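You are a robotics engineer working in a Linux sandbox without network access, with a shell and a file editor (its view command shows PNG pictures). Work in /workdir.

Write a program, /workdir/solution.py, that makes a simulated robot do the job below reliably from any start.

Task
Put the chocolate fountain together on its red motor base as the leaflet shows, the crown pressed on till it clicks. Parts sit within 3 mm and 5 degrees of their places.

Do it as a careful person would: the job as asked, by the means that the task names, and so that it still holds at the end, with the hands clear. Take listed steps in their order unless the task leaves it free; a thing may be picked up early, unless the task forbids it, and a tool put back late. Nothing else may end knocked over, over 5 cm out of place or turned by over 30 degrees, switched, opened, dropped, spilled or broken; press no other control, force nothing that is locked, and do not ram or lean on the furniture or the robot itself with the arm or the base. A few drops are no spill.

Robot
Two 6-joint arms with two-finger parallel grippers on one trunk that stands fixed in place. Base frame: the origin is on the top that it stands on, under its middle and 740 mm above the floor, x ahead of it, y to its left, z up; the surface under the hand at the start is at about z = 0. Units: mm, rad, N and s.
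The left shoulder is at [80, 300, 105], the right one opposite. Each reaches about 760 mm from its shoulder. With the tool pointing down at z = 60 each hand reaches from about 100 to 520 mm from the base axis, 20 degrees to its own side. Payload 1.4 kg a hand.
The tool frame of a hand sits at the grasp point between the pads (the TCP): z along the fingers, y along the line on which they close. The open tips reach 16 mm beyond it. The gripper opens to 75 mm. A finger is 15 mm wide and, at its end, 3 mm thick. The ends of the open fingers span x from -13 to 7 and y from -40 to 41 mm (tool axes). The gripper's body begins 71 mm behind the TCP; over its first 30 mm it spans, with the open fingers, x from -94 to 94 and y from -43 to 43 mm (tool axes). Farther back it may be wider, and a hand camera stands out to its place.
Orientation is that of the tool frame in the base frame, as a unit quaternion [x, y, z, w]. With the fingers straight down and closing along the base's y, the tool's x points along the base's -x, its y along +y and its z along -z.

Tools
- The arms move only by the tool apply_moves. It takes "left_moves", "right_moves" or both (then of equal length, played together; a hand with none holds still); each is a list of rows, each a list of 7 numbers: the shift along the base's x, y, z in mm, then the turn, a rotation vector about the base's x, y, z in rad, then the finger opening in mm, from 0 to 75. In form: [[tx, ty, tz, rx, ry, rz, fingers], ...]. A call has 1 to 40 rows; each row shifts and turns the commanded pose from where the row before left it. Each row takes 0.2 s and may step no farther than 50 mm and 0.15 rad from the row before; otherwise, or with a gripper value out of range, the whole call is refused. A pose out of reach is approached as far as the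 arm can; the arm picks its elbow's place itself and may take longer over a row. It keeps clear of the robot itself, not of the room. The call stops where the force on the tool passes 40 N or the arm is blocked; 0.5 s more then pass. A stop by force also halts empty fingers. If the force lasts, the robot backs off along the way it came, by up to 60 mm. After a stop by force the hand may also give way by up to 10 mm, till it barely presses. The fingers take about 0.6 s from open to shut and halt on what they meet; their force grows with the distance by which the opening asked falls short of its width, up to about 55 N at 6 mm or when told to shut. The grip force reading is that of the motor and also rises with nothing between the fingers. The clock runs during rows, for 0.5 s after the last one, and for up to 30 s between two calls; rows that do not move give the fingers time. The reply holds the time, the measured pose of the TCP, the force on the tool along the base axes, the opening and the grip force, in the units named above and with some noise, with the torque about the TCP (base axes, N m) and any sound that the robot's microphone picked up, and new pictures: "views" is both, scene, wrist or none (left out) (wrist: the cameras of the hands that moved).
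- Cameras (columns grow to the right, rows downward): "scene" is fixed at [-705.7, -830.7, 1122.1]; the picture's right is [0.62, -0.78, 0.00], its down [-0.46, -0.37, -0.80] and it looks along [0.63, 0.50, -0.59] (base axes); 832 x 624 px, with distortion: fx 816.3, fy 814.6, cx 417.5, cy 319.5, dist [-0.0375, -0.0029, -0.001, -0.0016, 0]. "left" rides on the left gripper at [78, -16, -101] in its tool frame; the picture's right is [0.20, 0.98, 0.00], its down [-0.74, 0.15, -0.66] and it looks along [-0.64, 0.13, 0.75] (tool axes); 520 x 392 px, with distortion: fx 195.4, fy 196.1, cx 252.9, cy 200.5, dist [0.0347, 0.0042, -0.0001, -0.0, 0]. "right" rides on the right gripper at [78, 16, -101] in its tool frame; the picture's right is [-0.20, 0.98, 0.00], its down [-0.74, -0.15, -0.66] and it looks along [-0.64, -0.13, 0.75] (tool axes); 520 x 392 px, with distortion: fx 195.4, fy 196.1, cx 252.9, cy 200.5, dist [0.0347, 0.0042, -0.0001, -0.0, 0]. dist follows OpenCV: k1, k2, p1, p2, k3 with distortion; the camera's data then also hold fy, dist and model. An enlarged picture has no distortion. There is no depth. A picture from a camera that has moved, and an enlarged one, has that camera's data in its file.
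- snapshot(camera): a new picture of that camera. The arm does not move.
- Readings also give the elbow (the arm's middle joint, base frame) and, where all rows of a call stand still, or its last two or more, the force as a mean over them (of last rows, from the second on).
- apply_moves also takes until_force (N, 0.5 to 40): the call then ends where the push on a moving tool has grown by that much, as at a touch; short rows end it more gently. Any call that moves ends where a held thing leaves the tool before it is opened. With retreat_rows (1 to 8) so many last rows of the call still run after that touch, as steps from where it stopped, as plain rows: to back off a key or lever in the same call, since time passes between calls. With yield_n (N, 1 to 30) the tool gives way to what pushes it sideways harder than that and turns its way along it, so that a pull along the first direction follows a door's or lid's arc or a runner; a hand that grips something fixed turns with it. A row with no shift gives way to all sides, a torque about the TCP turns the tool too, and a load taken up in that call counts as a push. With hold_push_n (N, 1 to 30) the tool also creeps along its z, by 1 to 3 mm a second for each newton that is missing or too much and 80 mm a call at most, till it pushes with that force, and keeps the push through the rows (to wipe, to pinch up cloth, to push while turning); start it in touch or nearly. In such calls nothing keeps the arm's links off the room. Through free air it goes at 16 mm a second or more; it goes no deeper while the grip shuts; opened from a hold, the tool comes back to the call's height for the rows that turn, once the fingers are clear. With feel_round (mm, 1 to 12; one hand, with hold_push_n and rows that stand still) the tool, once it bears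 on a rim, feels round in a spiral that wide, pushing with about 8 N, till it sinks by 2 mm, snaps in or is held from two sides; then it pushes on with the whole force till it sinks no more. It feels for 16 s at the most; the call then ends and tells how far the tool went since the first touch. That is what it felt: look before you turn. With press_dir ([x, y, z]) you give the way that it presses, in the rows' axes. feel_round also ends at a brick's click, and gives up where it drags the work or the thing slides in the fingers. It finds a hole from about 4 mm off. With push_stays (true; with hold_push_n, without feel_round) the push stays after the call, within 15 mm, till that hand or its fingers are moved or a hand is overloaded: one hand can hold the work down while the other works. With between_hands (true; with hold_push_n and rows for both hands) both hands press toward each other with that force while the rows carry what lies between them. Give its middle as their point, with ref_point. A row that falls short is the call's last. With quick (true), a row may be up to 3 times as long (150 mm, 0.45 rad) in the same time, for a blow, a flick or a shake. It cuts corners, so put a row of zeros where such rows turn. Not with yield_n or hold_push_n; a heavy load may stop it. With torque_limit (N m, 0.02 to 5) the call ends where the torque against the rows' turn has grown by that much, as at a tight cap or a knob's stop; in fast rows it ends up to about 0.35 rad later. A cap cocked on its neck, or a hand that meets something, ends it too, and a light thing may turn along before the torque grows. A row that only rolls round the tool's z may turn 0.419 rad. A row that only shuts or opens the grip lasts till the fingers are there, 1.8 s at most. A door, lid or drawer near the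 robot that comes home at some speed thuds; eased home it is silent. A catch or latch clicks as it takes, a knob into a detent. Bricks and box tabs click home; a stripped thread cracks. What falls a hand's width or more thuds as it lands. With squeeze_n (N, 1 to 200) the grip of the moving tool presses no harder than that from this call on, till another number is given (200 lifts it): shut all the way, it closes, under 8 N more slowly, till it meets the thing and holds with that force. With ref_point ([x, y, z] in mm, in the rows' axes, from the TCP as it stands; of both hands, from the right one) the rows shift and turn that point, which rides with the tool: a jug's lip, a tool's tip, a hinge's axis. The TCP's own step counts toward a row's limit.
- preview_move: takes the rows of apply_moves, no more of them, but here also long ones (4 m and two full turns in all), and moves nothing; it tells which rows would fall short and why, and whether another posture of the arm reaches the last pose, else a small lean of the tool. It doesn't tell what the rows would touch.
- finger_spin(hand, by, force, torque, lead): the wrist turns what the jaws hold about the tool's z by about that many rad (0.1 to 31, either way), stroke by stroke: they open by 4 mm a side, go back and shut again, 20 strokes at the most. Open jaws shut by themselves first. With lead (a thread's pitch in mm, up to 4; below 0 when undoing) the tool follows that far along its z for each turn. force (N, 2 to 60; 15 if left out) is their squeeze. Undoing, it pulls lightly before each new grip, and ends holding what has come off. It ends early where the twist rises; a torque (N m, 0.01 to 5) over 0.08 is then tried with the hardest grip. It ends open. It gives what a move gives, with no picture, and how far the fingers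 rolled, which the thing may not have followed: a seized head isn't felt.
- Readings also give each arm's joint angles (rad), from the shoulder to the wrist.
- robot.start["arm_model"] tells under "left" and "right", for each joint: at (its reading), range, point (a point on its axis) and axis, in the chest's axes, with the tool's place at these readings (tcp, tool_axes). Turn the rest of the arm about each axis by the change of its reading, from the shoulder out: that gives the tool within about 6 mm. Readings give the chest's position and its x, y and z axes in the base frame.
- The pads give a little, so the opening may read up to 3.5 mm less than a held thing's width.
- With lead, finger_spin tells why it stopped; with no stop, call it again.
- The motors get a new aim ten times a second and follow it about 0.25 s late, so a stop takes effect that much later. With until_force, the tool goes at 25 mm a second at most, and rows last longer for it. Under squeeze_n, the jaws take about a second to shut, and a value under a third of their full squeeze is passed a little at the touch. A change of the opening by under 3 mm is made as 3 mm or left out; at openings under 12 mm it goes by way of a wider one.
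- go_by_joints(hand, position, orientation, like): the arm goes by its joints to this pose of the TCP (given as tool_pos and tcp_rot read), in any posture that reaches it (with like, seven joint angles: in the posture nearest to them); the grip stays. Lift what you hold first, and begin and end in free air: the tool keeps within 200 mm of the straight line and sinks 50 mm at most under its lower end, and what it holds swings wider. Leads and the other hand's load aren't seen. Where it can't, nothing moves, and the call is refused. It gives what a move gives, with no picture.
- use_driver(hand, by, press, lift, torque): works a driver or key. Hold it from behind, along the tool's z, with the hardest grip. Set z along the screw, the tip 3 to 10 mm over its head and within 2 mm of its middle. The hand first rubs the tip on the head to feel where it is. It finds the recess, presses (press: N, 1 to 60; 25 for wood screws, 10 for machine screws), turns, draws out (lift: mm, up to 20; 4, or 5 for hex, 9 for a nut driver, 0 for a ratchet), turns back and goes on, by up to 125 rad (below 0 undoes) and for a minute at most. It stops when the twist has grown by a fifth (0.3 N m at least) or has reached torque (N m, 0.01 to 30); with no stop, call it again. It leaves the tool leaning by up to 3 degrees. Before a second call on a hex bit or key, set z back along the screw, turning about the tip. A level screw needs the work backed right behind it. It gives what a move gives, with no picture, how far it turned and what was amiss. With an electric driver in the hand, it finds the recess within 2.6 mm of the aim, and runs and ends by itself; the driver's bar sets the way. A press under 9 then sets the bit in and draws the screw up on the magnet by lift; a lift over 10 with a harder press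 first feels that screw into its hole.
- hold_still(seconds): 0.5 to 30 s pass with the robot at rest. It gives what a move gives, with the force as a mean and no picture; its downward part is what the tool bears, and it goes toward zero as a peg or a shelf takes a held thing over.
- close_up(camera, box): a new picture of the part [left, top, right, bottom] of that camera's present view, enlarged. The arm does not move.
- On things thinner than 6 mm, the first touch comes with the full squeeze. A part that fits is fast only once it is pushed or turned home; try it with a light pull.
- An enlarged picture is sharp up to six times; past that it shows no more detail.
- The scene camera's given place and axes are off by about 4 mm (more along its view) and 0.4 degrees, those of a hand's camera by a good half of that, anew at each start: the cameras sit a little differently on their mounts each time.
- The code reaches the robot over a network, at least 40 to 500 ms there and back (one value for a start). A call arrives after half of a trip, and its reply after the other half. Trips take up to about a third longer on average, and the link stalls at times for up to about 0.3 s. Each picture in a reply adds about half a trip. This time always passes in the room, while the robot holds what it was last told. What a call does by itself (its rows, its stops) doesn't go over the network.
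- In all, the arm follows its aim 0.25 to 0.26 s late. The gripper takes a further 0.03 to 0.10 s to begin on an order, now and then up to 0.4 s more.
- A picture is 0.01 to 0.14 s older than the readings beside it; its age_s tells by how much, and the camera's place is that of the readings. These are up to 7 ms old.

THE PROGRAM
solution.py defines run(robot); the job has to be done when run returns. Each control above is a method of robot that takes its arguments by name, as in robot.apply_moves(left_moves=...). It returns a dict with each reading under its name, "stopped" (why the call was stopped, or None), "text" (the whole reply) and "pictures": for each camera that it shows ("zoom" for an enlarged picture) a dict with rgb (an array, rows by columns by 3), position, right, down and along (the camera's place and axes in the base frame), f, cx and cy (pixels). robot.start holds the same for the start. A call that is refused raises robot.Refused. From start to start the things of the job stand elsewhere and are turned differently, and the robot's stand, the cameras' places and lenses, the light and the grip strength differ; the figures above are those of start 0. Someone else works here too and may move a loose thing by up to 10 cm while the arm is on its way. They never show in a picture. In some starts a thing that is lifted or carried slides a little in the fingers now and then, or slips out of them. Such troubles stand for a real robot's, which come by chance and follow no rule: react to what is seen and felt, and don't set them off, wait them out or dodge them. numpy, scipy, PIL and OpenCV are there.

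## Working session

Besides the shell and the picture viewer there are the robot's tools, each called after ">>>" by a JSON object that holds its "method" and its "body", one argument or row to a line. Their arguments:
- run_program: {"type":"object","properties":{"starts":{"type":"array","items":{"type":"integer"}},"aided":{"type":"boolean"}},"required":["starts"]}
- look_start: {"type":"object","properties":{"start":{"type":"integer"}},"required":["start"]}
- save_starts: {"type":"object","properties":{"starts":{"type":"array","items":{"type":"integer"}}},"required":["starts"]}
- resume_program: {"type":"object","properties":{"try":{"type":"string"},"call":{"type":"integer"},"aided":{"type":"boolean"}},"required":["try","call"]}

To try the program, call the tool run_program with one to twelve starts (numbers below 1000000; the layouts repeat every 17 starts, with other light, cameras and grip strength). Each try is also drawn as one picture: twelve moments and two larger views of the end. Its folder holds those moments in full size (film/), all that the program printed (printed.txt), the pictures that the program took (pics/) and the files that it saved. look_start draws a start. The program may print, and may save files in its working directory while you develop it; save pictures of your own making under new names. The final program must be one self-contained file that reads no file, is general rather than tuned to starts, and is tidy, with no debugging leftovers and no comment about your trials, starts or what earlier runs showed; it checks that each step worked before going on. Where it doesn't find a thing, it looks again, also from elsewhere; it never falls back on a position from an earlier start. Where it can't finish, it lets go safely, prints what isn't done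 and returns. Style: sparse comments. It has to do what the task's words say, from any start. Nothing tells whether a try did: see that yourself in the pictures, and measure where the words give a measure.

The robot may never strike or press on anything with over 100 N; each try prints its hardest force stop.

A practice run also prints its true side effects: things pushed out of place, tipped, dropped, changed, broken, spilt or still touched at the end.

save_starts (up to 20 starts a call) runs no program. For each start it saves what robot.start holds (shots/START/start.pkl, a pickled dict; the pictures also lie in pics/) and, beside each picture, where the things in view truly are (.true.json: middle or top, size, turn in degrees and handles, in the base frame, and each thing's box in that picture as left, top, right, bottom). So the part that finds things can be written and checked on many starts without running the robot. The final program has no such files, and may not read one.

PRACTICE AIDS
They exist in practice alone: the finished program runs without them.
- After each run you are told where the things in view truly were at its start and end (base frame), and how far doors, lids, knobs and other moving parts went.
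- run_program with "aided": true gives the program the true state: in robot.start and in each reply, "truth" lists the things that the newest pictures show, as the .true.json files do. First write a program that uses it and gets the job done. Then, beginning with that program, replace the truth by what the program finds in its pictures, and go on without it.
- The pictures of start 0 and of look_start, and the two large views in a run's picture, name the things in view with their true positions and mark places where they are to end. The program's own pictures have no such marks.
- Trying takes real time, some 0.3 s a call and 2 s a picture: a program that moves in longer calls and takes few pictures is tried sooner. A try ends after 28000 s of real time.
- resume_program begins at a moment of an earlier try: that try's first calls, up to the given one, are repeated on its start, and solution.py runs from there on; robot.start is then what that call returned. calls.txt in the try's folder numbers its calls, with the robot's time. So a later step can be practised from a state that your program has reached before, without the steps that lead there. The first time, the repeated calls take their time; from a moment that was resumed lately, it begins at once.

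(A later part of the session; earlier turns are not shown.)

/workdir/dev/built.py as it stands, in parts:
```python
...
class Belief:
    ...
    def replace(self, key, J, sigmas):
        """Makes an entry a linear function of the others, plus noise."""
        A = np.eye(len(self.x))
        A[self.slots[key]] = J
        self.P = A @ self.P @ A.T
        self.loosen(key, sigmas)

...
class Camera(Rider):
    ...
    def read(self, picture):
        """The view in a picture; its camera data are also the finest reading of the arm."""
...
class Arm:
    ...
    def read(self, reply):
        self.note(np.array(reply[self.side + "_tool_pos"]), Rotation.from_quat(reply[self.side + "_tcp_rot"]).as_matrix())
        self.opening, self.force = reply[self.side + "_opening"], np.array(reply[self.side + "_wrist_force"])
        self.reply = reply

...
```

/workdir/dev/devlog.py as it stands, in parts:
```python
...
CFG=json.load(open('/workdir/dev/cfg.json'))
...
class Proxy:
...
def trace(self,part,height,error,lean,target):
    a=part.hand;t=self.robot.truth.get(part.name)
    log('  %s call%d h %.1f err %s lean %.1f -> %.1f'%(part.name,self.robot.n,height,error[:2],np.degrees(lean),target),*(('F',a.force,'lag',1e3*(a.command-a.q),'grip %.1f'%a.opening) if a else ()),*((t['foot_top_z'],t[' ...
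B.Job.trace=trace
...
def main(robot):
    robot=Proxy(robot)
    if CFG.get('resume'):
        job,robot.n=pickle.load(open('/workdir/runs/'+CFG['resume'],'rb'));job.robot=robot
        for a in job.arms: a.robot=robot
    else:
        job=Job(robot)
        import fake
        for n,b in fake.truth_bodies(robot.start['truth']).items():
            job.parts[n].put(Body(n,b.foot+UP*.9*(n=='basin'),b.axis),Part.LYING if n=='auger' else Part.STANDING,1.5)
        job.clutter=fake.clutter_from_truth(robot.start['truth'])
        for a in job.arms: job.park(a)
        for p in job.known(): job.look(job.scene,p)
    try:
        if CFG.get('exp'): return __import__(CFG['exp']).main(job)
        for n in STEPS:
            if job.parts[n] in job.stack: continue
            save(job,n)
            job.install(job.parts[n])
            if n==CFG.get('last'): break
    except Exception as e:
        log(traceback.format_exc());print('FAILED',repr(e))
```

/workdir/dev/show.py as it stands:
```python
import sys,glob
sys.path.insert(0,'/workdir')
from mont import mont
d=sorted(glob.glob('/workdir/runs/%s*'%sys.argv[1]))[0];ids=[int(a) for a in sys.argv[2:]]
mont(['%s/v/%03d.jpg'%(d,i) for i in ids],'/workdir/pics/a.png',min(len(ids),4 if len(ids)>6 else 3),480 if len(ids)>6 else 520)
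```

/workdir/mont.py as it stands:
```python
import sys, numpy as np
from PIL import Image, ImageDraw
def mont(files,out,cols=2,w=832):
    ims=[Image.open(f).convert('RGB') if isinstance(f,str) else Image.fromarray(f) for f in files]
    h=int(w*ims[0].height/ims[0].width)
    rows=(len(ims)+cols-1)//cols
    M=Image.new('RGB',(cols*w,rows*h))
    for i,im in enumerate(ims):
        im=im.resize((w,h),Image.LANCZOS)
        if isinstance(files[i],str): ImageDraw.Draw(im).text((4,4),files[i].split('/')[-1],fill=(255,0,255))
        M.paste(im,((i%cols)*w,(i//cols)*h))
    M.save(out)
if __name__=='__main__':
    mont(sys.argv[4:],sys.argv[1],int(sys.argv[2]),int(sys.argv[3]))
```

```bash
cd /workdir; grep -v '^      pic' runs/017_start3/log.txt | grep -v '^ *[~^]\|File\|^    [a-z]' | cut -c1-200; grep '^      pic' runs/017_start3/log.txt | grep -v True | cut -c1-200
```

```text
SAVED basin call 10
install basin call 10 t16
take left basin 0.35 call 10 t16
put_on left basin call 22 t30
watch left   call 23 t38
  basin call30 h 110.2 err [-1.8   0.94] lean 0.5 -> 104.0 F [ 0.7  0.  -1.3] lag [  3.38  -3.95   5.87 -20.27 -12.01 -11.94] grip 25.0 [108.0, 147.0] 0
  basin call33 h 102.7 err [-2.38  0.57] lean 0.4 -> 95.0 F [ 0.6 -1.  -0.1] lag [  8.   -10.58   4.82 -20.43  -7.48   4.14] grip 25.0 [101.0, 139.0] 0
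  basin call36 h 94.6 err [-0.04  1.63] lean 0.3 -> 82.0 F [-0.6 -1.4 -0.8] lag [  6.67  -1.32   5.03 -21.32   4.53  -6.24] grip 25.0 [93.0, 131.0] 0
  basin call39 h 81.3 err [0.31 0.39] lean 0.2 -> 67.0 F [0.1 0.1 0. ] lag [  8.27   0.81   9.47 -21.16 -10.78   1.  ] grip 25.0 [80.0, 118.0] 0
  basin call42 h 66.9 err [-0.4  0.3] lean 0.1 -> 0.0 F [-0.3 -0.3 -1.2] lag [  0.21   6.58   6.56 -20.47  -1.06   1.24] grip 25.0 [66.0, 103.0] 0
let_go left base call 42 t65
  basin call47 h 67.2 err [-0.29  0.52] lean 0.1 -> -1.0 [66.0, 103.0] 0
SAVED tower call 49
install tower call 49 t77
take right tower 0.73 call 49 t77
put_on right tower call 63 t93
watch right   call 64 t98
  tower call71 h 48.0 err [ 0.66 -1.09] lean 0.4 -> 36.0 F [ 0.1  0.1 -0.5] lag [  9.     3.37   9.31 -25.57   1.47  -4.06] grip 42.8 [115.0, 269.0] 0
  tower call74 h 35.3 err [-0.48  1.55] lean 0.2 -> 27.0 F [ 1.1 -0.1 -0.1] lag [  5.75 -16.04   6.5  -19.57 -10.57   5.94] grip 42.8 [102.0, 257.0] 0
  tower call77 h 27.1 err [ 1.2  -0.46] lean 0.6 -> 22.1 F [ 0.3 -0.3  0.1] lag [ -1.53  -6.78   7.42 -22.    -6.29   2.88] grip 42.8 [94.0, 249.0] 1
  tower call80 h 21.7 err [ 0.46 -1.68] lean 0.4 -> 22.1 F [ 0.4  2.6 -0.7] lag [ -5.21 -12.9    2.79 -22.52   6.47   5.41] grip 42.8 [88.0, 243.0] 1
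  tower call83 h 21.6 err [ 0.93 -0.25] lean 0.4 -> 22.1 F [-0.9 -0.4 -1.8] lag [ -0.09   3.21 -20.23  -7.29   4.73   3.5 ] grip 42.8 [88.0, 243.0] 1
  tower call86 h 22.1 err [ 0.95 -0.18] lean 0.4 -> 22.1 F [ 0.2 -0.8 -1.3] lag [  1.69  -5.49 -18.48   3.68   3.89  -4.01] grip 42.8 [89.0, 243.0] 1
  tower call89 h 22.2 err [ 0.55 -0.02] lean 0.3 -> 13.1 F [-0.5  0.2 -1.8] lag [  3.41  -4.83 -19.4    4.55   2.02  -8.29] grip 42.8 [89.0, 243.0] 1
  tower call92 h 19.6 err [1.99 3.44] lean 0.8 -> 13.1 F [1.3 0.  2.3] lag [  5.66  -6.23  12.33 -14.77  -3.13  -1.36] grip 42.8 [86.0, 241.0] 1
  tower call95 h 19.5 err [2.08 3.44] lean 0.8 -> 22.1 F [-0.1  0.1  2.7] lag [ 4.02  9.71 13.52  6.79 -3.63 -4.88] grip 42.8 [86.0, 241.0] 1
  tower call98 h 21.1 err [-0.06 -1.1 ] lean 0.7 -> 22.1 F [-0.5 -0.4 -2. ] lag [  0.54   0.59 -16.59  -1.32   2.64   3.94] grip 42.8 [87.0, 242.0] 1
  tower call101 h 21.7 err [ 0.26 -0.19] lean 0.6 -> 13.1 F [ 1.   0.7 -0.8] lag [  2.23 -16.04  -5.99 -20.88   1.44   3.76] grip 42.8 [88.0, 243.0] 1
  tower call104 h 19.7 err [1.9  3.54] lean 0.6 -> 13.1 F [1.4 1.8 1.7] lag [  3.19  -9.19  14.08 -16.6   -4.37  -2.44] grip 42.8 [86.0, 241.0] 1
  tower call107 h 19.6 err [1.93 3.75] lean 0.7 -> 22.1 F [0.3 0.1 0.1] lag [ 0.6   6.73 16.27  3.71  3.69  3.32] grip 42.8 [86.0, 241.0] 1
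  tower call110 h 21.8 err [ 0.01 -0.83] lean 0.6 -> 22.1 F [-0.3  1.2 -1.2] lag [  1.18   1.3  -16.69   0.57   0.19   2.24] grip 42.8 [88.0, 243.0] 1
  tower call113 h 22.4 err [0.98 0.78] lean 0.3 -> 22.1 F [ 0.9  1.2 -1. ] lag [  3.21  -8.2    6.2  -18.19  -4.75   2.78] grip 42.8 [89.0, 243.0] 1
  tower call116 h 21.4 err [-0.14 -1.67] lean 0.8 -> 22.1 F [ 0.3  0.9 -0.7] lag [ 2.4  -7.42 -5.37 -4.01  1.09 -3.41] grip 42.8 [88.0, 242.0] 1
  tower call119 h 22.9 err [1.08 1.14] lean 0.2 -> 22.1 F [ 0.6  0.8 -1. ] lag [  3.37  -8.26  -4.76 -16.23   0.08  -3.63] grip 42.8 [89.0, 244.0] 1
  tower call122 h 21.6 err [ 0.24 -0.88] lean 0.7 -> 13.1 F [ 0.4  0.8 -1.2] lag [ 2.98 -9.13 -5.19 -1.05  1.19 -5.82] grip 42.8 [88.0, 243.0] 1
  tower call125 h 19.7 err [1.21 1.32] lean 0.7 -> 13.1 F [0.4 0.  1.4] lag [  3.7   -1.9    8.83 -18.33   0.09  -5.64] grip 42.8 [86.0, 241.0] 1
  tower call128 h 19.6 err [1.24 1.48] lean 0.8 -> 22.1 F [-0.8 -0.6  1.8] lag [ 3.72 14.36  8.9  -7.2  -0.26 -5.66] grip 42.8 [86.0, 241.0] 1
  tower call131 h 21.8 err [-1.52 -1.48] lean 0.8 -> 22.1 F [ 0.4 -0.5 -1.3] lag [ -0.14   1.7  -15.99  -5.48   0.16  -4.8 ] grip 42.8 [88.0, 243.0] 1
  tower call134 h 22.1 err [-1.22  0.09] lean 0.5 -> 22.1 F [0.9 0.1 0. ] lag [ -2.18  -8.32   7.68 -25.01   0.21  -1.25] grip 42.8 [88.0, 243.0] 0
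  tower call137 h 22.5 err [-0.77  0.26] lean 0.5 -> 13.1 F [ 0.  -0.6 -1.9] lag [ -1.15  -8.57  -4.42 -22.9   -2.42   1.29] grip 42.8 [89.0, 243.0] 1
  tower call140 h 14.2 err [-0.54 -0.66] lean 0.3 -> 1.1 F [0.5 1.1 0. ] lag [ -2.55 -10.79   4.05 -23.68  -6.41   3.38] grip 42.8 [80.0, 235.0] 1
  tower call143 h 2.6 err [0.24 0.39] lean 0.2 -> 0.0 F [-0.9 -1.2  1.6] lag [ -0.04   2.47   6.28 -22.08  -1.78   4.09] grip 42.8 [69.0, 223.0] 0
let_go right basin call 143 t214
  tower call148 h 2.1 err [0.42 0.48] lean 0.2 -> -1.0 [69.0, 223.0] 0
SAVED large call 150
install large call 150 t227
take left large 0.77 call 150 t227
put_on left large call 163 t247
watch left   call 164 t254
  large call171 h 162.6 err [-0.56  2.7 ] lean 0.4 -> 138.5 F [-0.7 -1.  -0.1] lag [  9.46 -15.94   9.71 -25.42 -11.47 -13.39] grip 48.9 [232.0, 266.0] 0
  large call174 h 136.7 err [1.21 1.29] lean 1.0 -> 129.5 F [ 0.5 -1.2  1.1] lag [  3.31 -19.93  17.14 -33.12  -5.08  -5.89] grip 48.9 [207.0, 241.0] 0
  large call177 h 129.9 err [0.2  1.95] lean 0.0 -> 108.2 F [0.9 0.  0.4] lag [ -0.61 -17.6    9.59 -24.95   3.32   4.55] grip 48.9 [200.0, 233.0] 0
  large call180 h 109.5 err [-0.17  1.98] lean 1.3 -> 108.2 F [ 0.9 -0.4 -0.2] lag [  1.04 -15.88  10.76 -25.05   1.15   2.56] grip 48.9 [178.0, 212.0] 0
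  large call183 h 107.1 err [ 1.26 -0.77] lean 0.5 -> 99.2 F [ 0.1  1.3 -1.8] lag [  0.33   2.53  -1.59 -22.82  -3.01  -4.38] grip 48.9 [176.0, 210.0] 0
  large call186 h 106.4 err [ 1.89 -2.24] lean 1.7 -> 99.2 F [0.9 0.5 0.9] lag [  1.83 -12.88  23.92 -17.39   0.19   1.72] grip 48.9 [174.0, 210.0] 1
  large call189 h 106.3 err [ 1.8 -2.2] lean 1.5 -> 108.2 F [-0.2 -0.4  2.3] lag [ 0.58 -2.37 22.66 -7.87 -0.38 -4.38] grip 48.9 [174.0, 210.0] 1
  large call192 h 105.1 err [0.36 0.03] lean 0.3 -> 99.2 F [ 0.   0.5 -1.8] lag [ -2.36  -3.01 -10.46  -5.14  -2.3   -3.05] grip 48.9 [174.0, 208.0] 0
  large call195 h 98.8 err [-0.3   0.61] lean 1.2 -> 78.2 F [ 0.2 -0.9 -0.6] lag [ -0.71 -16.99   6.37 -20.12   0.58   1.45] grip 48.9 [167.0, 201.0] 0
  large call198 h 78.8 err [-0.17  0.46] lean 1.5 -> 78.2 F [ 0.1 -1.2  0.4] lag [  2.48 -17.23  13.68 -26.73  -5.24  -6.  ] grip 48.9 [147.0, 181.0] 0
  large call201 h 77.5 err [-0.28 -0.41] lean 0.2 -> 69.2 F [-0.4  1.1 -1.8] lag [  4.94   7.01 -14.43  -3.8   -7.1  -11.13] grip 48.9 [147.0, 180.0] 0
  large call204 h 75.8 err [ 1.08 -2.7 ] lean 0.2 -> 69.2 F [0.6 0.4 2.5] lag [  1.84 -16.76  27.41 -25.24   2.33   0.8 ] grip 48.8 [145.0, 178.0] 0
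  large call207 h 76.0 err [ 1.04 -2.75] lean 1.0 -> 78.2 F [1.8 0.  0.5] lag [  3.1  -12.72  24.06 -23.37   1.87  -5.35] grip 48.8 [144.0, 180.0] 1
  large call210 h 77.6 err [-0.41  0.25] lean 0.2 -> 69.2 F [ 0.2  0.4 -0.4] lag [  2.8    2.98 -11.69  -3.95   4.1   -4.79] grip 48.8 [147.0, 180.0] 0
  large call213 h 75.7 err [ 1.11 -2.73] lean 0.3 -> 69.2 F [-0.2  1.   0.9] lag [  0.21 -13.16  22.39 -19.58   3.83  -5.95] grip 48.8 [145.0, 179.0] 0
  large call216 h 76.2 err [ 1.15 -2.69] lean 1.2 -> 78.2 F [0.  0.8 1.5] lag [  3.57 -11.54  21.46 -20.01  -2.4   -6.07] grip 48.8 [144.0, 180.0] 1
  large call219 h 76.6 err [-0.16  0.02] lean 0.3 -> 69.2 F [-0.2  0.9 -1.5] lag [  8.88   1.89 -15.29  -0.07 -11.09  -6.83] grip 48.8 [146.0, 179.0] 0
  large call222 h 75.8 err [ 0.57 -2.6 ] lean 0.6 -> 69.2 F [-0.1  0.3  2.7] lag [  7.68 -13.96  24.   -23.03 -11.48  -5.93] grip 48.8 [144.0, 179.0] 1
  large call225 h 76.2 err [ 0.75 -2.81] lean 1.4 -> 78.2 F [-0.4 -0.2  1.2] lag [  8.43  -9.29  17.8  -17.96  -5.35  -5.41] grip 48.8 [144.0, 181.0] 1
  large call228 h 76.5 err [-0.89  0.28] lean 0.3 -> 78.2 F [-0.8  0.7 -1.9] lag [  7.88   3.55 -16.29  -1.79  -9.37  -6.4 ] grip 48.8 [146.0, 179.0] 0
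  large call231 h 80.3 err [-0.23 -0.95] lean 1.0 -> 78.2 F [-0.3 -0.1 -2.3] lag [  5.76 -14.07 -12.16 -18.65  -4.39  -5.62] grip 48.8 [148.0, 183.0] 1
  large call234 h 79.5 err [-0.12 -0.93] lean 0.4 -> 78.2 F [-0.2 -0.9 -0.7] lag [ 9.94  3.82 -9.36 -3.31 -4.69 -5.48] grip 48.8 [148.0, 182.0] 0
  large call237 h 79.5 err [ 0.03 -1.5 ] lean 0.3 -> 78.2 F [ 0.9 -0.3  1.2] lag [  8.08 -19.59  17.89 -24.74  -3.75  -5.78] grip 48.8 [149.0, 182.0] 0
  large call240 h 77.6 err [-0.31  0.88] lean 0.3 -> 78.2 F [-0.9 -1.3 -0.8] lag [  6.21 -19.54  15.29 -26.73  -3.11  -5.53] grip 48.8 [146.0, 179.0] 0
  large call243 h 77.0 err [ 0.17 -0.25] lean 0.8 -> 69.2 F [ 0.3  0.8 -1.8] lag [ 7.3   0.18 -6.78 -6.46 -3.78 -6.16] grip 48.8 [145.0, 180.0] 1
  large call246 h 75.9 err [ 1.37 -2.72] lean 0.4 -> 69.2 F [-1.7  0.7  2.3] lag [ 11.6  -18.05  30.07 -20.03 -17.36  -0.23] grip 48.8 [145.0, 179.0] 0
  large call249 h 76.5 err [ 1.17 -2.6 ] lean 1.3 -> 78.2 F [0.  0.2 2.3] lag [  3.62  -8.23  21.96 -16.18 -11.1   -4.48] grip 48.8 [144.0, 180.0] 1
  large call252 h 76.2 err [0.14 0.65] lean 0.2 -> 78.2 F [-0.7  0.5 -1.6] lag [  4.89   0.54 -12.67  -1.34  -5.69   1.65] grip 48.8 [145.0, 179.0] 0
  large call255 h 77.6 err [-0.09  0.42] lean 0.2 -> 69.2 F [-0.8 -1.5 -0.7] lag [  3.24  -7.36 -10.18 -13.    -7.13  -3.34] grip 48.8 [146.0, 180.0] 0
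  large call258 h 71.0 err [-0.46  0.96] lean 0.3 -> 42.2 F [ 0.2 -0.3 -0.1] lag [  4.91 -11.03  16.17 -31.47  -3.04   3.9 ] grip 48.8 [140.0, 173.0] 0
  large call261 h 43.9 err [-0.9   0.77] lean 0.8 -> 0.0 F [-0.8  1.   2.5] lag [  3.96   4.82  12.54 -17.19  -2.16   4.65] grip 48.8 [113.0, 146.0] 0
let_go left tower call 261 t413
  large call266 h 42.3 err [ 0.58 -0.82] lean 0.1 -> -1.0 [113.0, 146.0] 0
SAVED medium call 268
install medium call 268 t426
take right medium 0.73 call 268 t426
   STOP 278 stopped in row 3 (right hand): the held thing left the tool; the commanded pose is now the measured one
Traceback (most recent call last):
built.Trouble: the medium could not be lifted

      pic99 call168 scene tower None 0.00 n0 s0 [0. 0. 0.]
```

View /workdir/runs/017_start5/film.png

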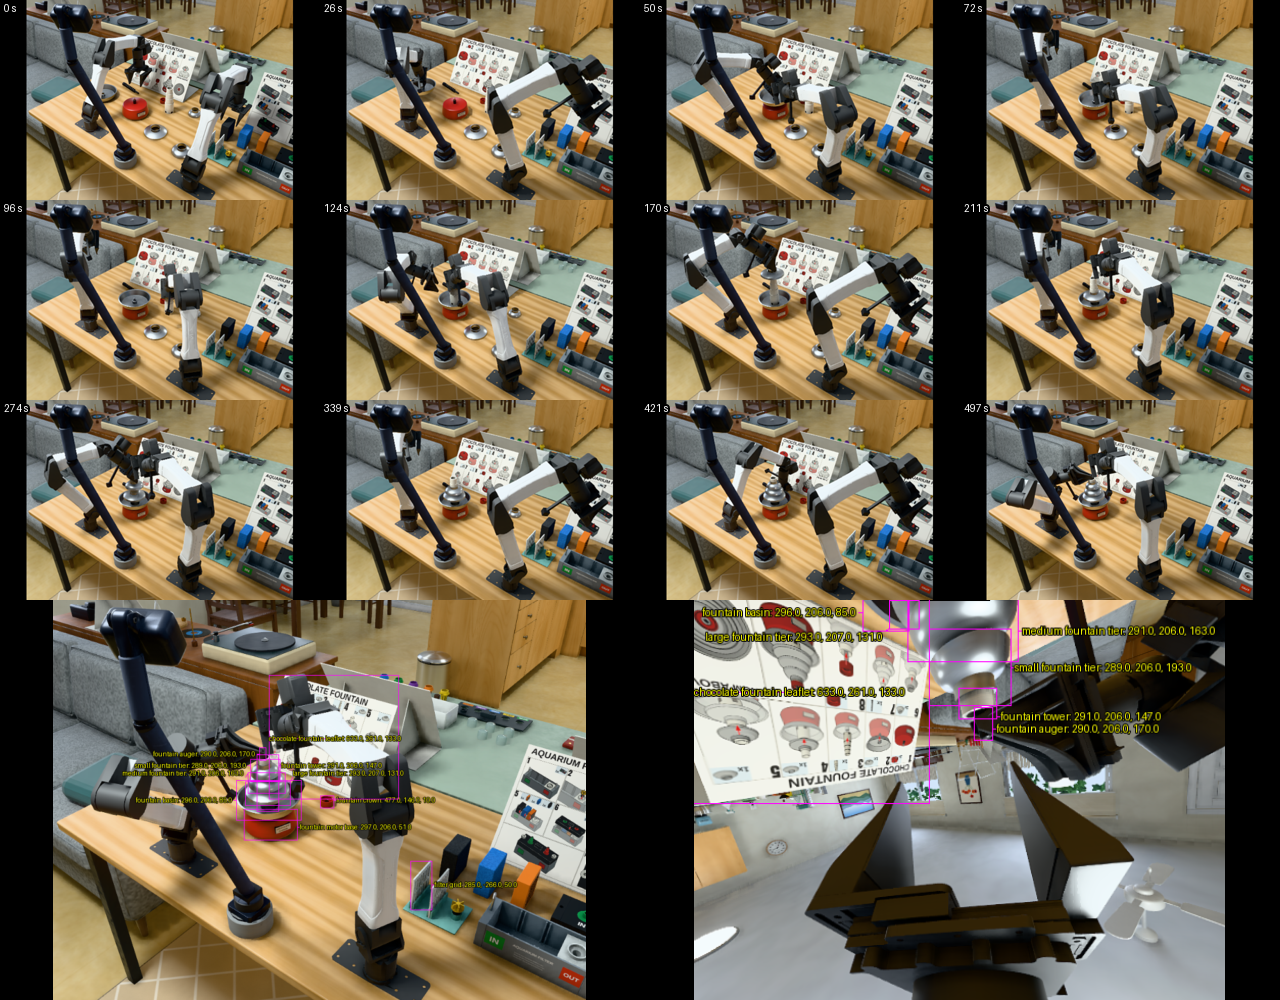

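```bash
cd /workdir; cat > dev/lg.py <<'EOF'
import sys,glob,re
d=sorted(glob.glob('/workdir/runs/%s*'%sys.argv[1]))[0]
for l in open(d+'/log.txt'):
    l=l.rstrip()
    if l.startswith('      pic'):
        if 'True' in l and '-p' not in sys.argv: continue
    if re.match(r' *[~^]|  File|    [a-z]|Traceback|SAVED|install|watch|let_go|put_on',l): continue
    l=re.sub(r' F \[.*grip \S+','',l) if '-f' not in sys.argv else l
    print(re.sub(r' +',' ',l)[:170])
EOF
python dev/lg.py 017_start5
```

```text
 pic3 call5 scene tower False 0.45 n689 s1 [-1.57 -3.33 2.49] | 0.45 n689 s1 [-1.53 -3.3 2.46] | 0.45 n689 s1 [-1.53 -3.3 2.46]
 pic6 call8 scene small None 0.00 n0 s0 [0. 0. 0.]
take left basin 0.52 call 10 t16
 basin call30 h 110.5 err [-2.63 1.67] lean 0.9 -> 104.0 [107.0, 147.0] 1
 pic19 call32 right basin False 0.52 n599 s2 [1.1 0.54 0.2 ] | 0.52 n600 s0 [1.25 0.45 0.19] | 0.52 n601 s0 [1.33 1.05 0.16]
 basin call33 h 104.3 err [-0.99 0.28] lean 0.2 -> 95.0 [102.0, 140.0] 0
 pic21 call35 right basin False 0.54 n666 s6 [-0.26 -2.07 0.13] | 0.54 n668 s2 [-0.34 -2.29 0.14] | 0.54 n668 s0 [-0.39 -2.4 0.15]
 basin call36 h 94.8 err [0.15 0.73] lean 0.2 -> 82.0 [93.0, 131.0] 0
 pic23 call38 right basin False 0.55 n695 s4 [-0.33 -1.81 0.3 ] | 0.55 n695 s1 [-0.34 -1.86 0.31] | 0.55 n695 s0 [-0.36 -1.9 0.31]
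 basin call39 h 89.5 err [ 2.62 -3.3 ] lean 0.7 -> 91.0 [87.0, 126.0] 1
 basin call42 h 90.4 err [-0.79 -1.78] lean 0.2 -> 91.0 [89.0, 126.0] 0
 basin call45 h 90.7 err [-0.35 -0.23] lean 0.2 -> 82.0 [89.0, 127.0] 0
 basin call48 h 83.1 err [0.72 0.42] lean 0.2 -> 67.0 [82.0, 119.0] 0
 basin call51 h 67.2 err [-0.12 -0.83] lean 0.3 -> 0.0 [66.0, 103.0] 0
 basin call56 h 67.2 err [-0.16 -0.91] lean 0.1 -> -1.0 [66.0, 103.0] 0
take right tower 0.87 call 58 t93
 tower call78 h 34.7 err [-0.72 -0.33] lean 0.7 -> 27.0 [101.0, 256.0] 1
 tower call81 h 24.8 err [-1.31 -0.79] lean 0.1 -> 13.1 [92.0, 246.0] 0
 pic48 call83 left tower False 0.50 n242 s4 [-1.05 0.52 1.11] | 0.46 n257 s1 [-0.99 0.46 1.18] | 0.47 n255 s0 [-0.99 0.47 1.19]
 tower call84 h 13.6 err [-0.77 -0.5 ] lean 0.4 -> 1.1 [81.0, 235.0] 0
 pic50 call86 left tower False 0.52 n231 s2 [0.44 0.34 0.86] | 0.55 n230 s1 [0.44 0.39 0.88] | 0.55 n229 s0 [0.41 0.42 0.88]
 tower call87 h 2.3 err [0.13 0.15] lean 0.0 -> 0.0 [69.0, 223.0] 0
 tower call92 h 2.8 err [0.1 0.08] lean 0.4 -> -1.0 [69.0, 223.0] 0
take left large 0.84 call 95 t164
 large call115 h 162.3 err [-1.81 0.74] lean 0.4 -> 138.5 [232.0, 266.0] 0
 large call118 h 137.1 err [-0.64 -0.93] lean 1.1 -> 129.5 [207.0, 242.0] 1
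 large call121 h 127.9 err [-0.33 -0.4 ] lean 1.0 -> 108.2 [198.0, 232.0] 0
 large call124 h 108.5 err [-3.03 0.3 ] lean 0.4 -> 108.2 [177.0, 211.0] 0
 large call127 h 106.1 err [ 0.13 -0.19] lean 0.6 -> 99.2 [175.0, 209.0] 1
 large call130 h 99.4 err [-1.33 0.01] lean 0.6 -> 78.2 [167.0, 202.0] 1
 large call133 h 78.8 err [ 0.13 -0.04] lean 0.3 -> 69.2 [147.0, 181.0] 0
 large call136 h 69.0 err [ 0.2 -0.57] lean 0.6 -> 42.2 [138.0, 171.0] 0
 large call139 h 43.8 err [0.28 0.39] lean 0.3 -> 0.0 [113.0, 146.0] 0
 large call144 h 44.7 err [-0.79 -1.08] lean 0.4 -> -1.0 [113.0, 146.0] 0
take left medium 0.73 call 146 t249
 medium call166 h 161.7 err [2.08 0.96] lean 0.3 -> 138.5 [232.0, 266.0] 0
 medium call169 h 142.3 err [-3.94 1. ] lean 0.9 -> 138.5 [210.0, 244.0] 0
 medium call172 h 137.0 err [ 1.2 -1.25] lean 0.9 -> 138.5 [206.0, 239.0] 0
 medium call175 h 136.8 err [-1.15 -0.26] lean 1.2 -> 129.5 [205.0, 239.0] 1
 medium call178 h 129.3 err [ 0.55 -1. ] lean 0.7 -> 108.2 [199.0, 232.0] 0
 medium call181 h 110.4 err [-2.07 -0.1 ] lean 1.0 -> 108.2 [179.0, 212.0] 0
 pic104 call183 right tower None 0.00 n0 s0 [0. 0. 0.]
 medium call184 h 106.3 err [ 0.06 -0.42] lean 0.6 -> 99.2 [175.0, 208.0] 0
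 pic106 call186 right tower None 0.00 n0 s0 [0. 0. 0.]
 medium call187 h 107.1 err [ 2.05 -1.29] lean 2.6 -> 99.2 [174.0, 211.0] 2
 pic108 call189 right tower None 0.00 n0 s0 [0. 0. 0.]
 medium call190 h 106.5 err [ 1.65 -1.08] lean 1.5 -> 108.2 [175.0, 209.0] 1
 pic110 call192 right tower None 0.00 n0 s0 [0. 0. 0.]
 medium call193 h 106.1 err [1.12 0.11] lean 1.2 -> 108.2 [174.0, 209.0] 1
 medium call196 h 108.9 err [ 0.53 -1.73] lean 0.7 -> 108.2 [178.0, 211.0] 0
 medium call199 h 110.4 err [-1.75 -0.81] lean 1.2 -> 108.2 [178.0, 212.0] 0
 medium call202 h 106.6 err [0.61 0.26] lean 0.5 -> 99.2 [175.0, 209.0] 0
 pic118 call204 right tower None 0.00 n0 s0 [0. 0. 0.]
 medium call205 h 106.8 err [ 2.36 -0.69] lean 2.0 -> 99.2 [174.0, 210.0] 1
 pic120 call207 right tower None 0.00 n0 s0 [0. 0. 0.]
 medium call208 h 106.7 err [ 2.55 -0.53] lean 1.8 -> 108.2 [174.0, 210.0] 1
 pic122 call210 right tower None 0.00 n0 s0 [0. 0. 0.]
 medium call211 h 106.5 err [-1.06 0.3 ] lean 0.4 -> 108.2 [175.0, 209.0] 1
 medium call214 h 109.2 err [ 0.15 -0.69] lean 1.3 -> 108.2 [178.0, 211.0] 0
 medium call217 h 107.3 err [-0.25 -0.21] lean 1.1 -> 99.2 [176.0, 210.0] 0
 pic128 call219 right tower None 0.00 n0 s0 [0. 0. 0.]
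 medium call220 h 106.5 err [0.06 0.05] lean 3.1 -> 99.2 [174.0, 210.0] 2
 pic130 call222 right tower None 0.00 n0 s0 [0. 0. 0.]
 medium call223 h 106.2 err [-0.05 0.09] lean 2.9 -> 108.2 [174.0, 210.0] 1
 pic132 call225 right tower None 0.00 n0 s0 [0. 0. 0.]
 medium call226 h 106.3 err [ 1.62 -1.96] lean 0.4 -> 108.2 [175.0, 209.0] 0
 medium call229 h 109.1 err [-0.19 -1.08] lean 0.8 -> 108.2 [177.0, 211.0] 0
 medium call232 h 108.0 err [ 0.09 -0.33] lean 0.7 -> 99.2 [177.0, 210.0] 0
 pic138 call234 right tower None 0.00 n0 s0 [0. 0. 0.]
 medium call235 h 106.5 err [ 0.6 -0.77] lean 2.8 -> 99.2 [174.0, 209.0] 1
 pic140 call237 right tower None 0.00 n0 s0 [0. 0. 0.]
 medium call238 h 106.4 err [ 1.74 -1.03] lean 1.9 -> 108.2 [175.0, 209.0] 0
 medium call241 h 109.3 err [0.2 0.08] lean 0.2 -> 99.2 [177.0, 211.0] 1
 pic144 call243 right tower None 0.00 n0 s0 [0. 0. 0.]
 medium call244 h 106.6 err [ 1.34 -2.17] lean 1.9 -> 99.2 [174.0, 210.0] 1
 pic146 call246 right tower None 0.00 n0 s0 [0. 0. 0.]
 medium call247 h 106.5 err [ 1.53 -2.11] lean 1.7 -> 108.2 [174.0, 210.0] 1
 medium call250 h 108.5 err [-0.76 -0.32] lean 0.5 -> 108.2 [177.0, 210.0] 0
 medium call253 h 108.9 err [ 0.16 -0.67] lean 1.9 -> 108.2 [177.0, 211.0] 0
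 medium call256 h 107.9 err [ 0.61 -0.39] lean 0.6 -> 108.2 [176.0, 210.0] 0
 medium call259 h 109.0 err [ 0.48 -0.35] lean 0.6 -> 99.2 [178.0, 211.0] 0
 pic156 call261 right tower None 0.80 n16 s1 [-0.07 0.23 -0.06]
 medium call262 h 98.9 err [-1.27 0.27] lean 0.7 -> 74.2 [168.0, 201.0] 0
 medium call265 h 76.2 err [-0.29 -0.39] lean 0.8 -> 0.0 [145.0, 179.0] 0
 medium call270 h 77.3 err [-2.34 -2.16] lean 1.1 -> -1.0 [145.0, 178.0] 0
take left small 0.73 call 272 t452
 small call292 h 161.1 err [1.66 1.34] lean 0.9 -> 138.5 [232.0, 266.0] 0
 small call295 h 140.6 err [-0.89 0.53] lean 0.2 -> 138.5 [209.0, 243.0] 1
 small call298 h 137.4 err [ 0.56 -0.98] lean 0.3 -> 138.5 [206.0, 240.0] 0
 small call301 h 137.7 err [-0.4 -0.55] lean 0.5 -> 138.5 [206.0, 240.0] 0
 small call304 h 138.5 err [ 0.33 -0.3 ] lean 0.4 -> 129.5 [207.0, 241.0] 0
 pic181 call306 right tower None 0.00 n0 s0 [0. 0. 0.]
 pic182 call307 left tower None 0.00 n0 s0 [0. 0. 0.]
 small call307 h 130.1 err [-0.11 -1.21] lean 0.3 -> 104.2 [198.0, 232.0] 0
 pic183 call309 right tower None 0.00 n0 s0 [0. 0. 0.]
 small call310 h 106.3 err [ 0.24 -0.71] lean 0.5 -> 0.0 [175.0, 208.0] 0
 small call315 h 105.8 err [ 0.03 -0.43] lean 0.4 -> -1.0 [175.0, 208.0] 0
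take left auger 1.4 call 317 t520
 pic194 call334 left tower None 0.00 n0 s0 [0. 0. 0.]
 pic197 call338 left tower None 0.00 n0 s0 [0. 0. 0.]
 auger call338 h 167.8 err [-1.62 -0.65] lean 0.9 -> 157.0 [236.0, 396.0] 1
 pic199 call341 left tower None 0.00 n0 s0 [0. 0. 0.]
 auger call341 h 159.4 err [-0.25 0.16] lean 0.5 -> 148.0 [227.0, 388.0] 1
 pic201 call344 left tower None 0.00 n0 s0 [0. 0. 0.]
 auger call344 h 148.3 err [1.47 2.07] lean 0.9 -> 118.3 [217.0, 378.0] 1
 pic203 call347 left tower None 0.00 n0 s0 [0. 0. 0.]
 auger call347 h 118.1 err [1.78 1.16] lean 0.5 -> 88.1 [188.0, 348.0] 0
 auger call350 h 87.6 err [ 0.93 -2.32] lean 1.0 -> 57.6 [158.0, 318.0] 0
 auger call353 h 59.9 err [-0.98 -1.69] lean 0.9 -> 34.0 [130.0, 290.0] 1
 auger call356 h 34.9 err [-0.04 -1.25] lean 0.6 -> 34.0 [105.0, 265.0] 1
 auger call359 h 34.6 err [-1. -1.71] lean 1.3 -> 34.0 [104.0, 265.0] 1
 pic213 call362 left tower False 0.54 n94 s1 [-0.12 0.22 -0.37] | 0.56 n94 s0 [-0.45 0.35 -0.53] | 0.56 n94 s0 [-1.15 0.43 -0.66]
 auger call362 h 33.6 err [-1.26 -1.16] lean 1.8 -> 34.0 [103.0, 264.0] 1
 pic215 call365 left auger None 0.56 n23 s1 [-1.5 -2.23 -0.05]
 auger call365 h 44.0 err [10.53 -5.73] lean 0.5 -> 34.0 [102.0, 263.0] 1
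 pic216 call367 right tower False 0.28 n141 s3 [-0.44 -0.33 0.8 ] | 0.52 n160 s3 [-3.16 1.74 0.72] | 0.50 n168 s1 [-3.42 1.25 0.74]
 pic217 call368 left auger None 0.43 n22 s1 [-1.92 -3.96 -0.09]
 auger call368 h 39.8 err [-5.99 13.68] lean 2.1 -> 34.0 [100.0, 261.0] 2
 pic219 call371 left tower False 0.37 n179 s7 [-1.75 -2.04 1.23] | 0.54 n130 s5 [ 2.38 -3.58 3.52] | 0.55 n129 s1 [ 2.67 -4.04 3.58]
 pic219 call371 left auger False 0.27 n30 s0 [0.11 0.16 0.01] | 0.28 n29 s0 [0.64 0.07 0.17]
 auger call371 h 42.2 err [-0.33 6.22] lean 1.4 -> 34.0 [94.0, 254.0] 1
 pic221 call374 left auger None 0.00 n0 s0 [0. 0. 0.]
 auger call374 h 26.6 err [-14.59 11.53] lean 5.7 -> 17.0 [88.0, 248.0] 1
 pic223 call377 left tower False 0.36 n137 s8 [-0.58 -1.03 -0.54] | 0.46 n191 s6 [-2.95 2.87 -0.88] | 0.48 n197 s2 [-3.6 3.86 -1.35]
 pic223 call377 left auger None 0.00 n0 s0 [0. 0. 0.]
 auger call377 h 24.2 err [ 3. -1.19] lean 1.2 -> 17.0 [88.0, 249.0] 3
 pic224 call379 right tower False 0.50 n170 s4 [-0.89 -0.73 0.3 ] | 0.50 n179 s1 [-1.49 -1. 0.84] | 0.49 n174 s0 [-2.09 -0.79 1.05]
 pic225 call380 left tower False 0.37 n142 s10 [-1.84 -2.66 -1.03] | 0.48 n200 s9 [-4.02 2.77 -0.31] | 0.50 n207 s3 [-4.77 3.8 -0.83]
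 pic225 call380 left auger None 0.00 n0 s0 [0. 0. 0.]
 auger call380 h 25.1 err [ 2.69 -0.72] lean 2.0 -> 17.0 [88.0, 249.0] 4
 pic226 call382 right tower False 0.48 n162 s3 [-0.98 -0.84 0.28] | 0.49 n170 s1 [-1.71 -1.28 1.01] | 0.50 n172 s1 [-2.28 -0.97 1.05]
 pic227 call383 left tower False 0.36 n147 s12 [-1.43 -2.6 1.61] | 0.45 n189 s7 [-3.97 1.9 -1.2 ] | 0.48 n195 s2 [-4.78 2.96 -1.73]
 pic227 call383 left auger None 0.00 n0 s0 [0. 0. 0.]
 auger call383 h 26.0 err [-3.91 9.95] lean 4.2 -> 17.0 [88.0, 249.0] 4
 pic228 call385 right tower False 0.39 n158 s4 [-0.85 -0.35 -0.6 ] | 0.44 n184 s2 [-2.58 -1.95 1.45] | 0.43 n204 s1 [-3.21 -2.26 2.02]
 pic229 call386 left tower False 0.36 n110 s2 [-0.73 -0.78 -0.76] | 0.36 n137 s4 [-1.58 -3.64 1.4 ] | 0.40 n120 s1 [-2.54 -1.6 -1.17]
 pic229 call386 left auger None 0.00 n0 s0 [0. 0. 0.]
 auger call386 h 26.0 err [3.02 0.84] lean 2.4 -> 17.0 [88.0, 249.0] 4
 pic230 call388 right tower False 0.49 n158 s7 [-1.63 -0. -0.32] | 0.51 n159 s1 [-2.06 0.09 -0.41] | 0.46 n203 s1 [-3.12 -1.92 1.91]
 pic231 call389 left tower False 0.36 n139 s3 [-0.88 -0.69 1.07] | 0.34 n178 s3 [-3.06 -0.01 0.46] | 0.37 n129 s1 [-1.43 -3.06 0.82]
 pic231 call389 left auger None 0.36 n21 s0 [ 1.15 1.71 -0.1 ]
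 auger call389 h 24.8 err [-4.42 0.02] lean 1.9 -> 17.0 [88.0, 249.0] 4
 pic233 call392 left auger None 0.66 n18 s0 [ 0.85 1.14 -0.26]
 auger call392 h 28.1 err [-5.32 5.37] lean 4.3 -> 17.0 [88.0, 250.0] 5
 pic234 call394 right tower False 0.48 n152 s18 [-1.23 0.95 -0.29] | 0.47 n156 s2 [-1.44 1.28 -0.18] | 0.49 n114 s2 [-0.02 7.52 -1.85]
 pic235 call395 left tower False 0.45 n123 s14 [0.71 2.53 1.85] | 0.48 n123 s2 [0.65 2.64 0.69] | 0.42 n131 s0 [0.55 2.55 2.99]
 pic235 call395 left auger None 0.00 n0 s0 [0. 0. 0.]
 auger call395 h 26.9 err [ 8.5 -2.3] lean 2.4 -> 17.0 [89.0, 251.0] 5
 pic237 call398 left tower False 0.30 n246 s5 [-0.85 -2.06 0.83] | 0.31 n312 s13 [-0.62 -4.71 7.69] | 0.34 n148 s7 [ 8.81 -8.86 12.1 ]
 pic237 call398 left auger None 0.00 n0 s0 [0. 0. 0.]
 auger call398 h 28.9 err [ 9.69 -5.69] lean 2.2 -> 34.0 [89.0, 251.0] 5
built.Trouble: the hand cannot go that way
```

```bash
cd /workdir; tail -22 runs/017_start3/log.txt | head -8 | cut -c1-150; tail -5 runs/017_start3/calls.txt; n=$(ls runs/017_start3/v | tail -1 | cut -c1-3 | sed 's/^0*//'); python dev/show.py 017_start3 $((n-2)) $((n-1)) $n 93 94 95
```

```text
      pic165 call270 right medium True 0.74 n819 s7 [-1.26 -2.92  0.19]
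      pic166 call272 right medium True 0.78 n863 s3 [-1.33 -1.43 -0.63]
      pic167 call274 right medium True 0.75 n888 s1 [-0.58 -0.83 -0.3 ]
      pic168 call276 right medium True 0.76 n878 s1 [-0.18 -0.62 -0.37]
   STOP 278 stopped in row 3 (right hand): the held thing left the tool; the commanded pose is now the measured one
Traceback (most recent call last):
  File "/workdir/dev/devlog.py", line 76, in main
    job.install(job.parts[n])
274 333.3 s close_up
275 334.8 s apply_moves
276 335.0 s close_up
277 337.5 s apply_moves
278 339.9 s apply_moves
```

View /workdir/pics/a.png

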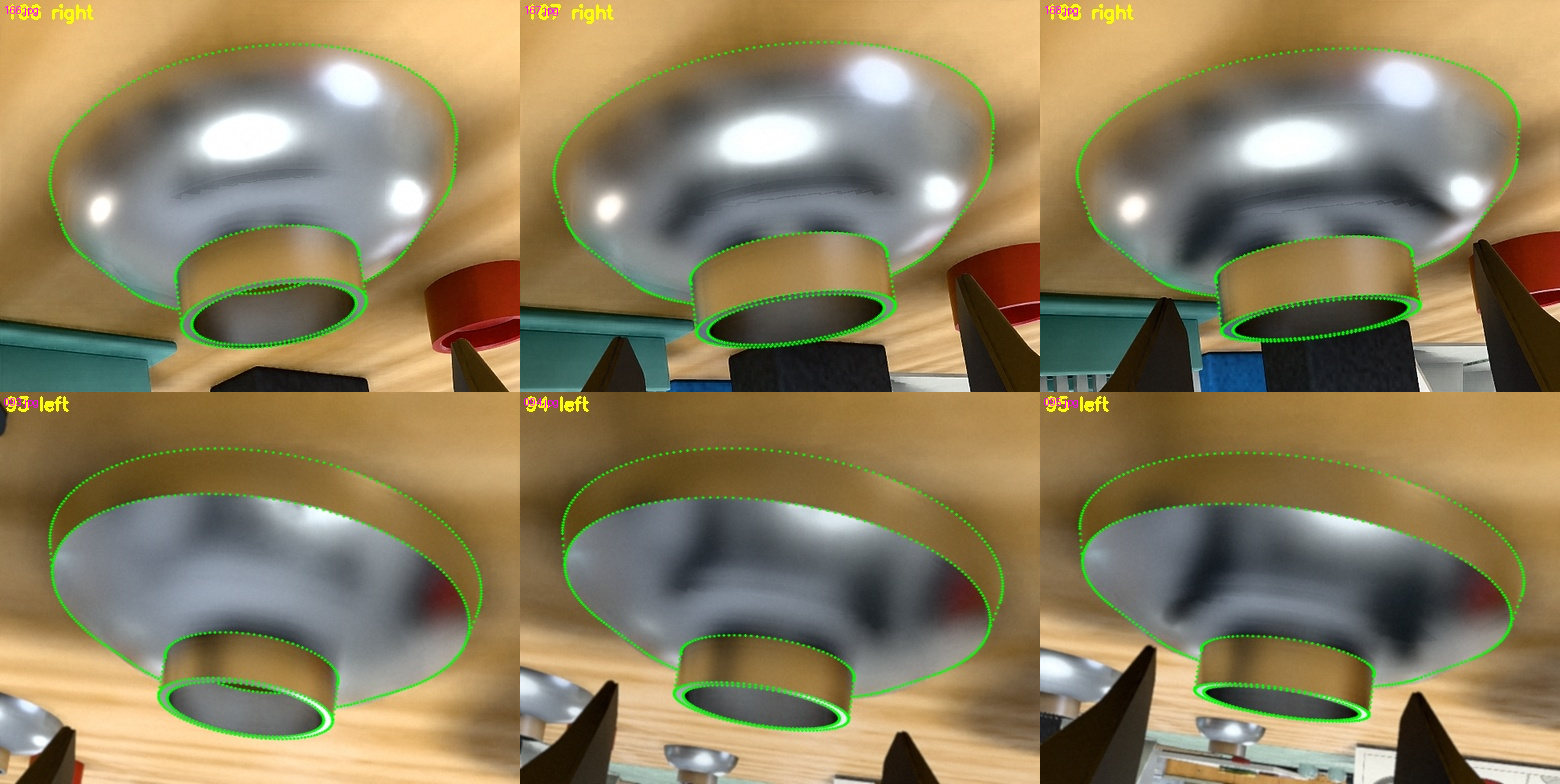

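```bash
cd /workdir; python - <<'EOF'
s=open('/workdir/dev/devlog.py').read()
s=s.replace("    robot=Proxy(robot)\n","    robot=Proxy(robot)\n    if CFG.get('raw'): return __import__(CFG['raw']).main(robot,CFG)\n")
open('/workdir/dev/devlog.py','w').write(s)
EOF
cat > dev/raw1.py <<'EOF'
from built import *
def main(robot,C):
    side=C['side'];op=C.get('open',0)
    def show(r):
        print(r['text'][:C.get('n',330)].replace('\n',' | '))
    def truth():
        robot.snapshot(camera='scene');print({k:(t['centre'],t['foot_top_z'],t['tilt']) for k,t in robot.truth.items() if k in C['parts']})
    truth()
    r=robot.apply_moves(**{side+'_moves':[[0,0,0,0,0,0,op]]*3},hold_push_n=C.get('push',4),feel_round=C.get('r',4),press_dir=[0,0,-1]);print(r['text'],[k for k in r])
    truth()
EOF
echo '{"raw":"raw1","side":"left","parts":["tower","large"]}' > dev/cfg.json
```

```text
(no output)
```

>>> {"method": "resume_program", "body": {
  "try": "017_start3",
  "call": 198,
  "aided": true
}}

```text
start 3: the program ran to its end; ended at 276 s after 3 calls; force stops 0; side effects: cf large is still touched; picture: runs/018_start3/film.png
truly, at the start (base frame, mm): fountain motor base middle [211.0, 12.0, 51.0], turned 1.0 degrees; fountain basin middle [227.0, 270.0, 19.0], turned -90.0 degrees; fountain tower middle [413.0, -91.0, 77.0], turned -48.0 degrees; large fountain tier middle [159.0, -162.0, 17.0], turned -151.0 degrees; medium fountain tier middle [291.0, -350.0, 17.0], turned 37.0 degrees; small fountain tier middle [507.0, -297.0, 17.0], turned -107.0 degrees; fountain auger middle [441.0, 290.0, 11.0], turned -11.0 degrees; fountain crown middle [408.0, -361.0, 10.0], turned -14.0 degrees; black filter foam middle [425.0, -485.0, 45.0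], turned -90.0 degrees; filter grid middle [285.0, -466.0, 50.0], turned -90.0 degrees; filter grid middle [285.0, -511.0, 50.0], turned -90.0 degrees; drip stand middle [285.0, -515.0, 13.0], turned -90.0 degrees; blue filter foam middle [425.0, -575.0, 45.0], turned -90.0 degrees; filter impeller middle [285.0, -559.0, 27.0], turned -90.0 degrees; chocolate fountain leaflet middle [622.0, 50.0, 133.0], turned -86.0 degrees; carbon cartridge middle [425.0, -660.0, 45.0], turned -90.0 degrees
truly, at the end (base frame, mm): fountain motor base middle [211.0, 12.0, 51.0], turned 1.0 degrees; fountain basin middle [212.0, 13.0, 85.0], turned 171.0 degrees; fountain tower middle [215.0, 16.0, 147.0], turned -18.0 degrees; large fountain tier middle [215.0, 16.0, 131.0], turned 169.0 degrees; small fountain tier middle [507.0, -297.0, 17.0], turned -107.0 degrees; fountain auger middle [441.0, 290.0, 11.0], turned -11.0 degrees; fountain crown middle [408.0, -361.0, 10.0], turned -14.0 degrees; chocolate fountain leaflet middle [622.0, 50.0, 133.0], turned -86.0 degrees
{'tower': ([212.0, 13.0, 146.0], [69.0, 223.0], 0), 'large': ([213.0, 12.0, 164.0], [147.0, 181.0], 0)}
clock: 275.7
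left_tool_pos: [211.1, 17.6, 160.3]
left_tcp_rot: [0.441, 0.766, -0.259, 0.389]
left_wrist_force: [-3.3, -1.4, 4.6]
left_mean force: [-1.17, 0.16, 3.44]
left_ft_torque: [0.01, 0.07, -0.01]
left_opening: 48.8
left_grip_force: 28.1
left_joint angles: [1.051, -0.496, 0.0, 2.328, 0.335, 1.522, 0.031]
left_elbow: [7.0, 392.1, 337.0]
right_tool_pos: [180.0, -84.1, 286.2]
right_tcp_rot: [-0.425, 0.754, 0.269, 0.424]
right_wrist_force: [-0.4, 0.5, 1.5]
right_mean force: [0.31, 0.05, 0.71]
right_ft_torque: [0.02, 0.01, 0.03]
right_opening: 74.8
right_grip_force: 0.0
right_joint angles: [1.03, -0.705, 0.0, 1.941, 0.855, 1.527, 0.028]
right_elbow: [-18.0, -429.0, 306.2]
left joints allow a turn about the tool's z of: [2.094, -2.094]
the left tool went since the first touch: [2.2, 6.2, 0.1]
chest position: [0.0, -0.1, 104.9]
chest axes: [[1.0, 0.0, 0.0], [0.0, 1.0, 0.0], [0.0, 0.0, 1.0]] ['stopped', 'text', 'clock', 'left_tool_pos', 'left_tcp_rot', 'left_wrist_force', 'left_mean force', 'left_ft_torque', 'left_opening', 'left_grip_force', 'left_joint angles', 'left_elbow', 'right_tool_pos', 'right_tcp_rot', 'right_wrist_force', 'right_mean force', 'right_ft_torque', 'right_opening', 'right_grip_force', 'right_joint angles', 'right_elbow', "left joints allow a turn about the tool's z of", 'the left tool went since the first touch', 'chest position', 'chest axes', 'truth', 'pictures']
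{'tower': ([215.0, 16.0, 147.0], [69.0, 226.0], 3), 'large': ([215.0, 16.0, 131.0], [110.0, 152.0], 3)}
```

```bash
cd /workdir; cat dev/cfg.json; ls runs | tail -3
```

```text
{"raw":"raw1","side":"left","parts":["tower","large"]}
017_start3
017_start5
018_start3
```

```bash
cd /workdir; cat > dev/raw1.py <<'EOF'
from built import *
def main(robot,C):
    side=C['side'];op=C.get('open',0)
    def truth(tag):
        r=robot.snapshot(camera='scene');print(tag,r['clock'],r[side+'_tool_pos'],{k:(t['centre'],t['tilt']) for k,t in robot.truth.items() if k in C['parts']})
    truth('before')
    if C['mode']=='feel':
        r=robot.apply_moves(**{side+'_moves':[[0,0,0,0,0,0,op]]*3},hold_push_n=C.get('push',4),feel_round=C.get('r',4),press_dir=[0,0,-1])
        print(r['stopped'],[(k,r[k]) for k in r if 'went' in k])
    if C['mode']=='drop':
        r=robot.apply_moves(**{side+'_moves':[[0,0,0,0,0,0,C['w']]]*5});print([l for l in r['text'].split('\n') if 'sound' in l])
    truth('after')
EOF
echo '{"raw":"raw1","mode":"feel","side":"left","parts":["tower","large"]}' > dev/cfg.json
```

```text
(no output)
```

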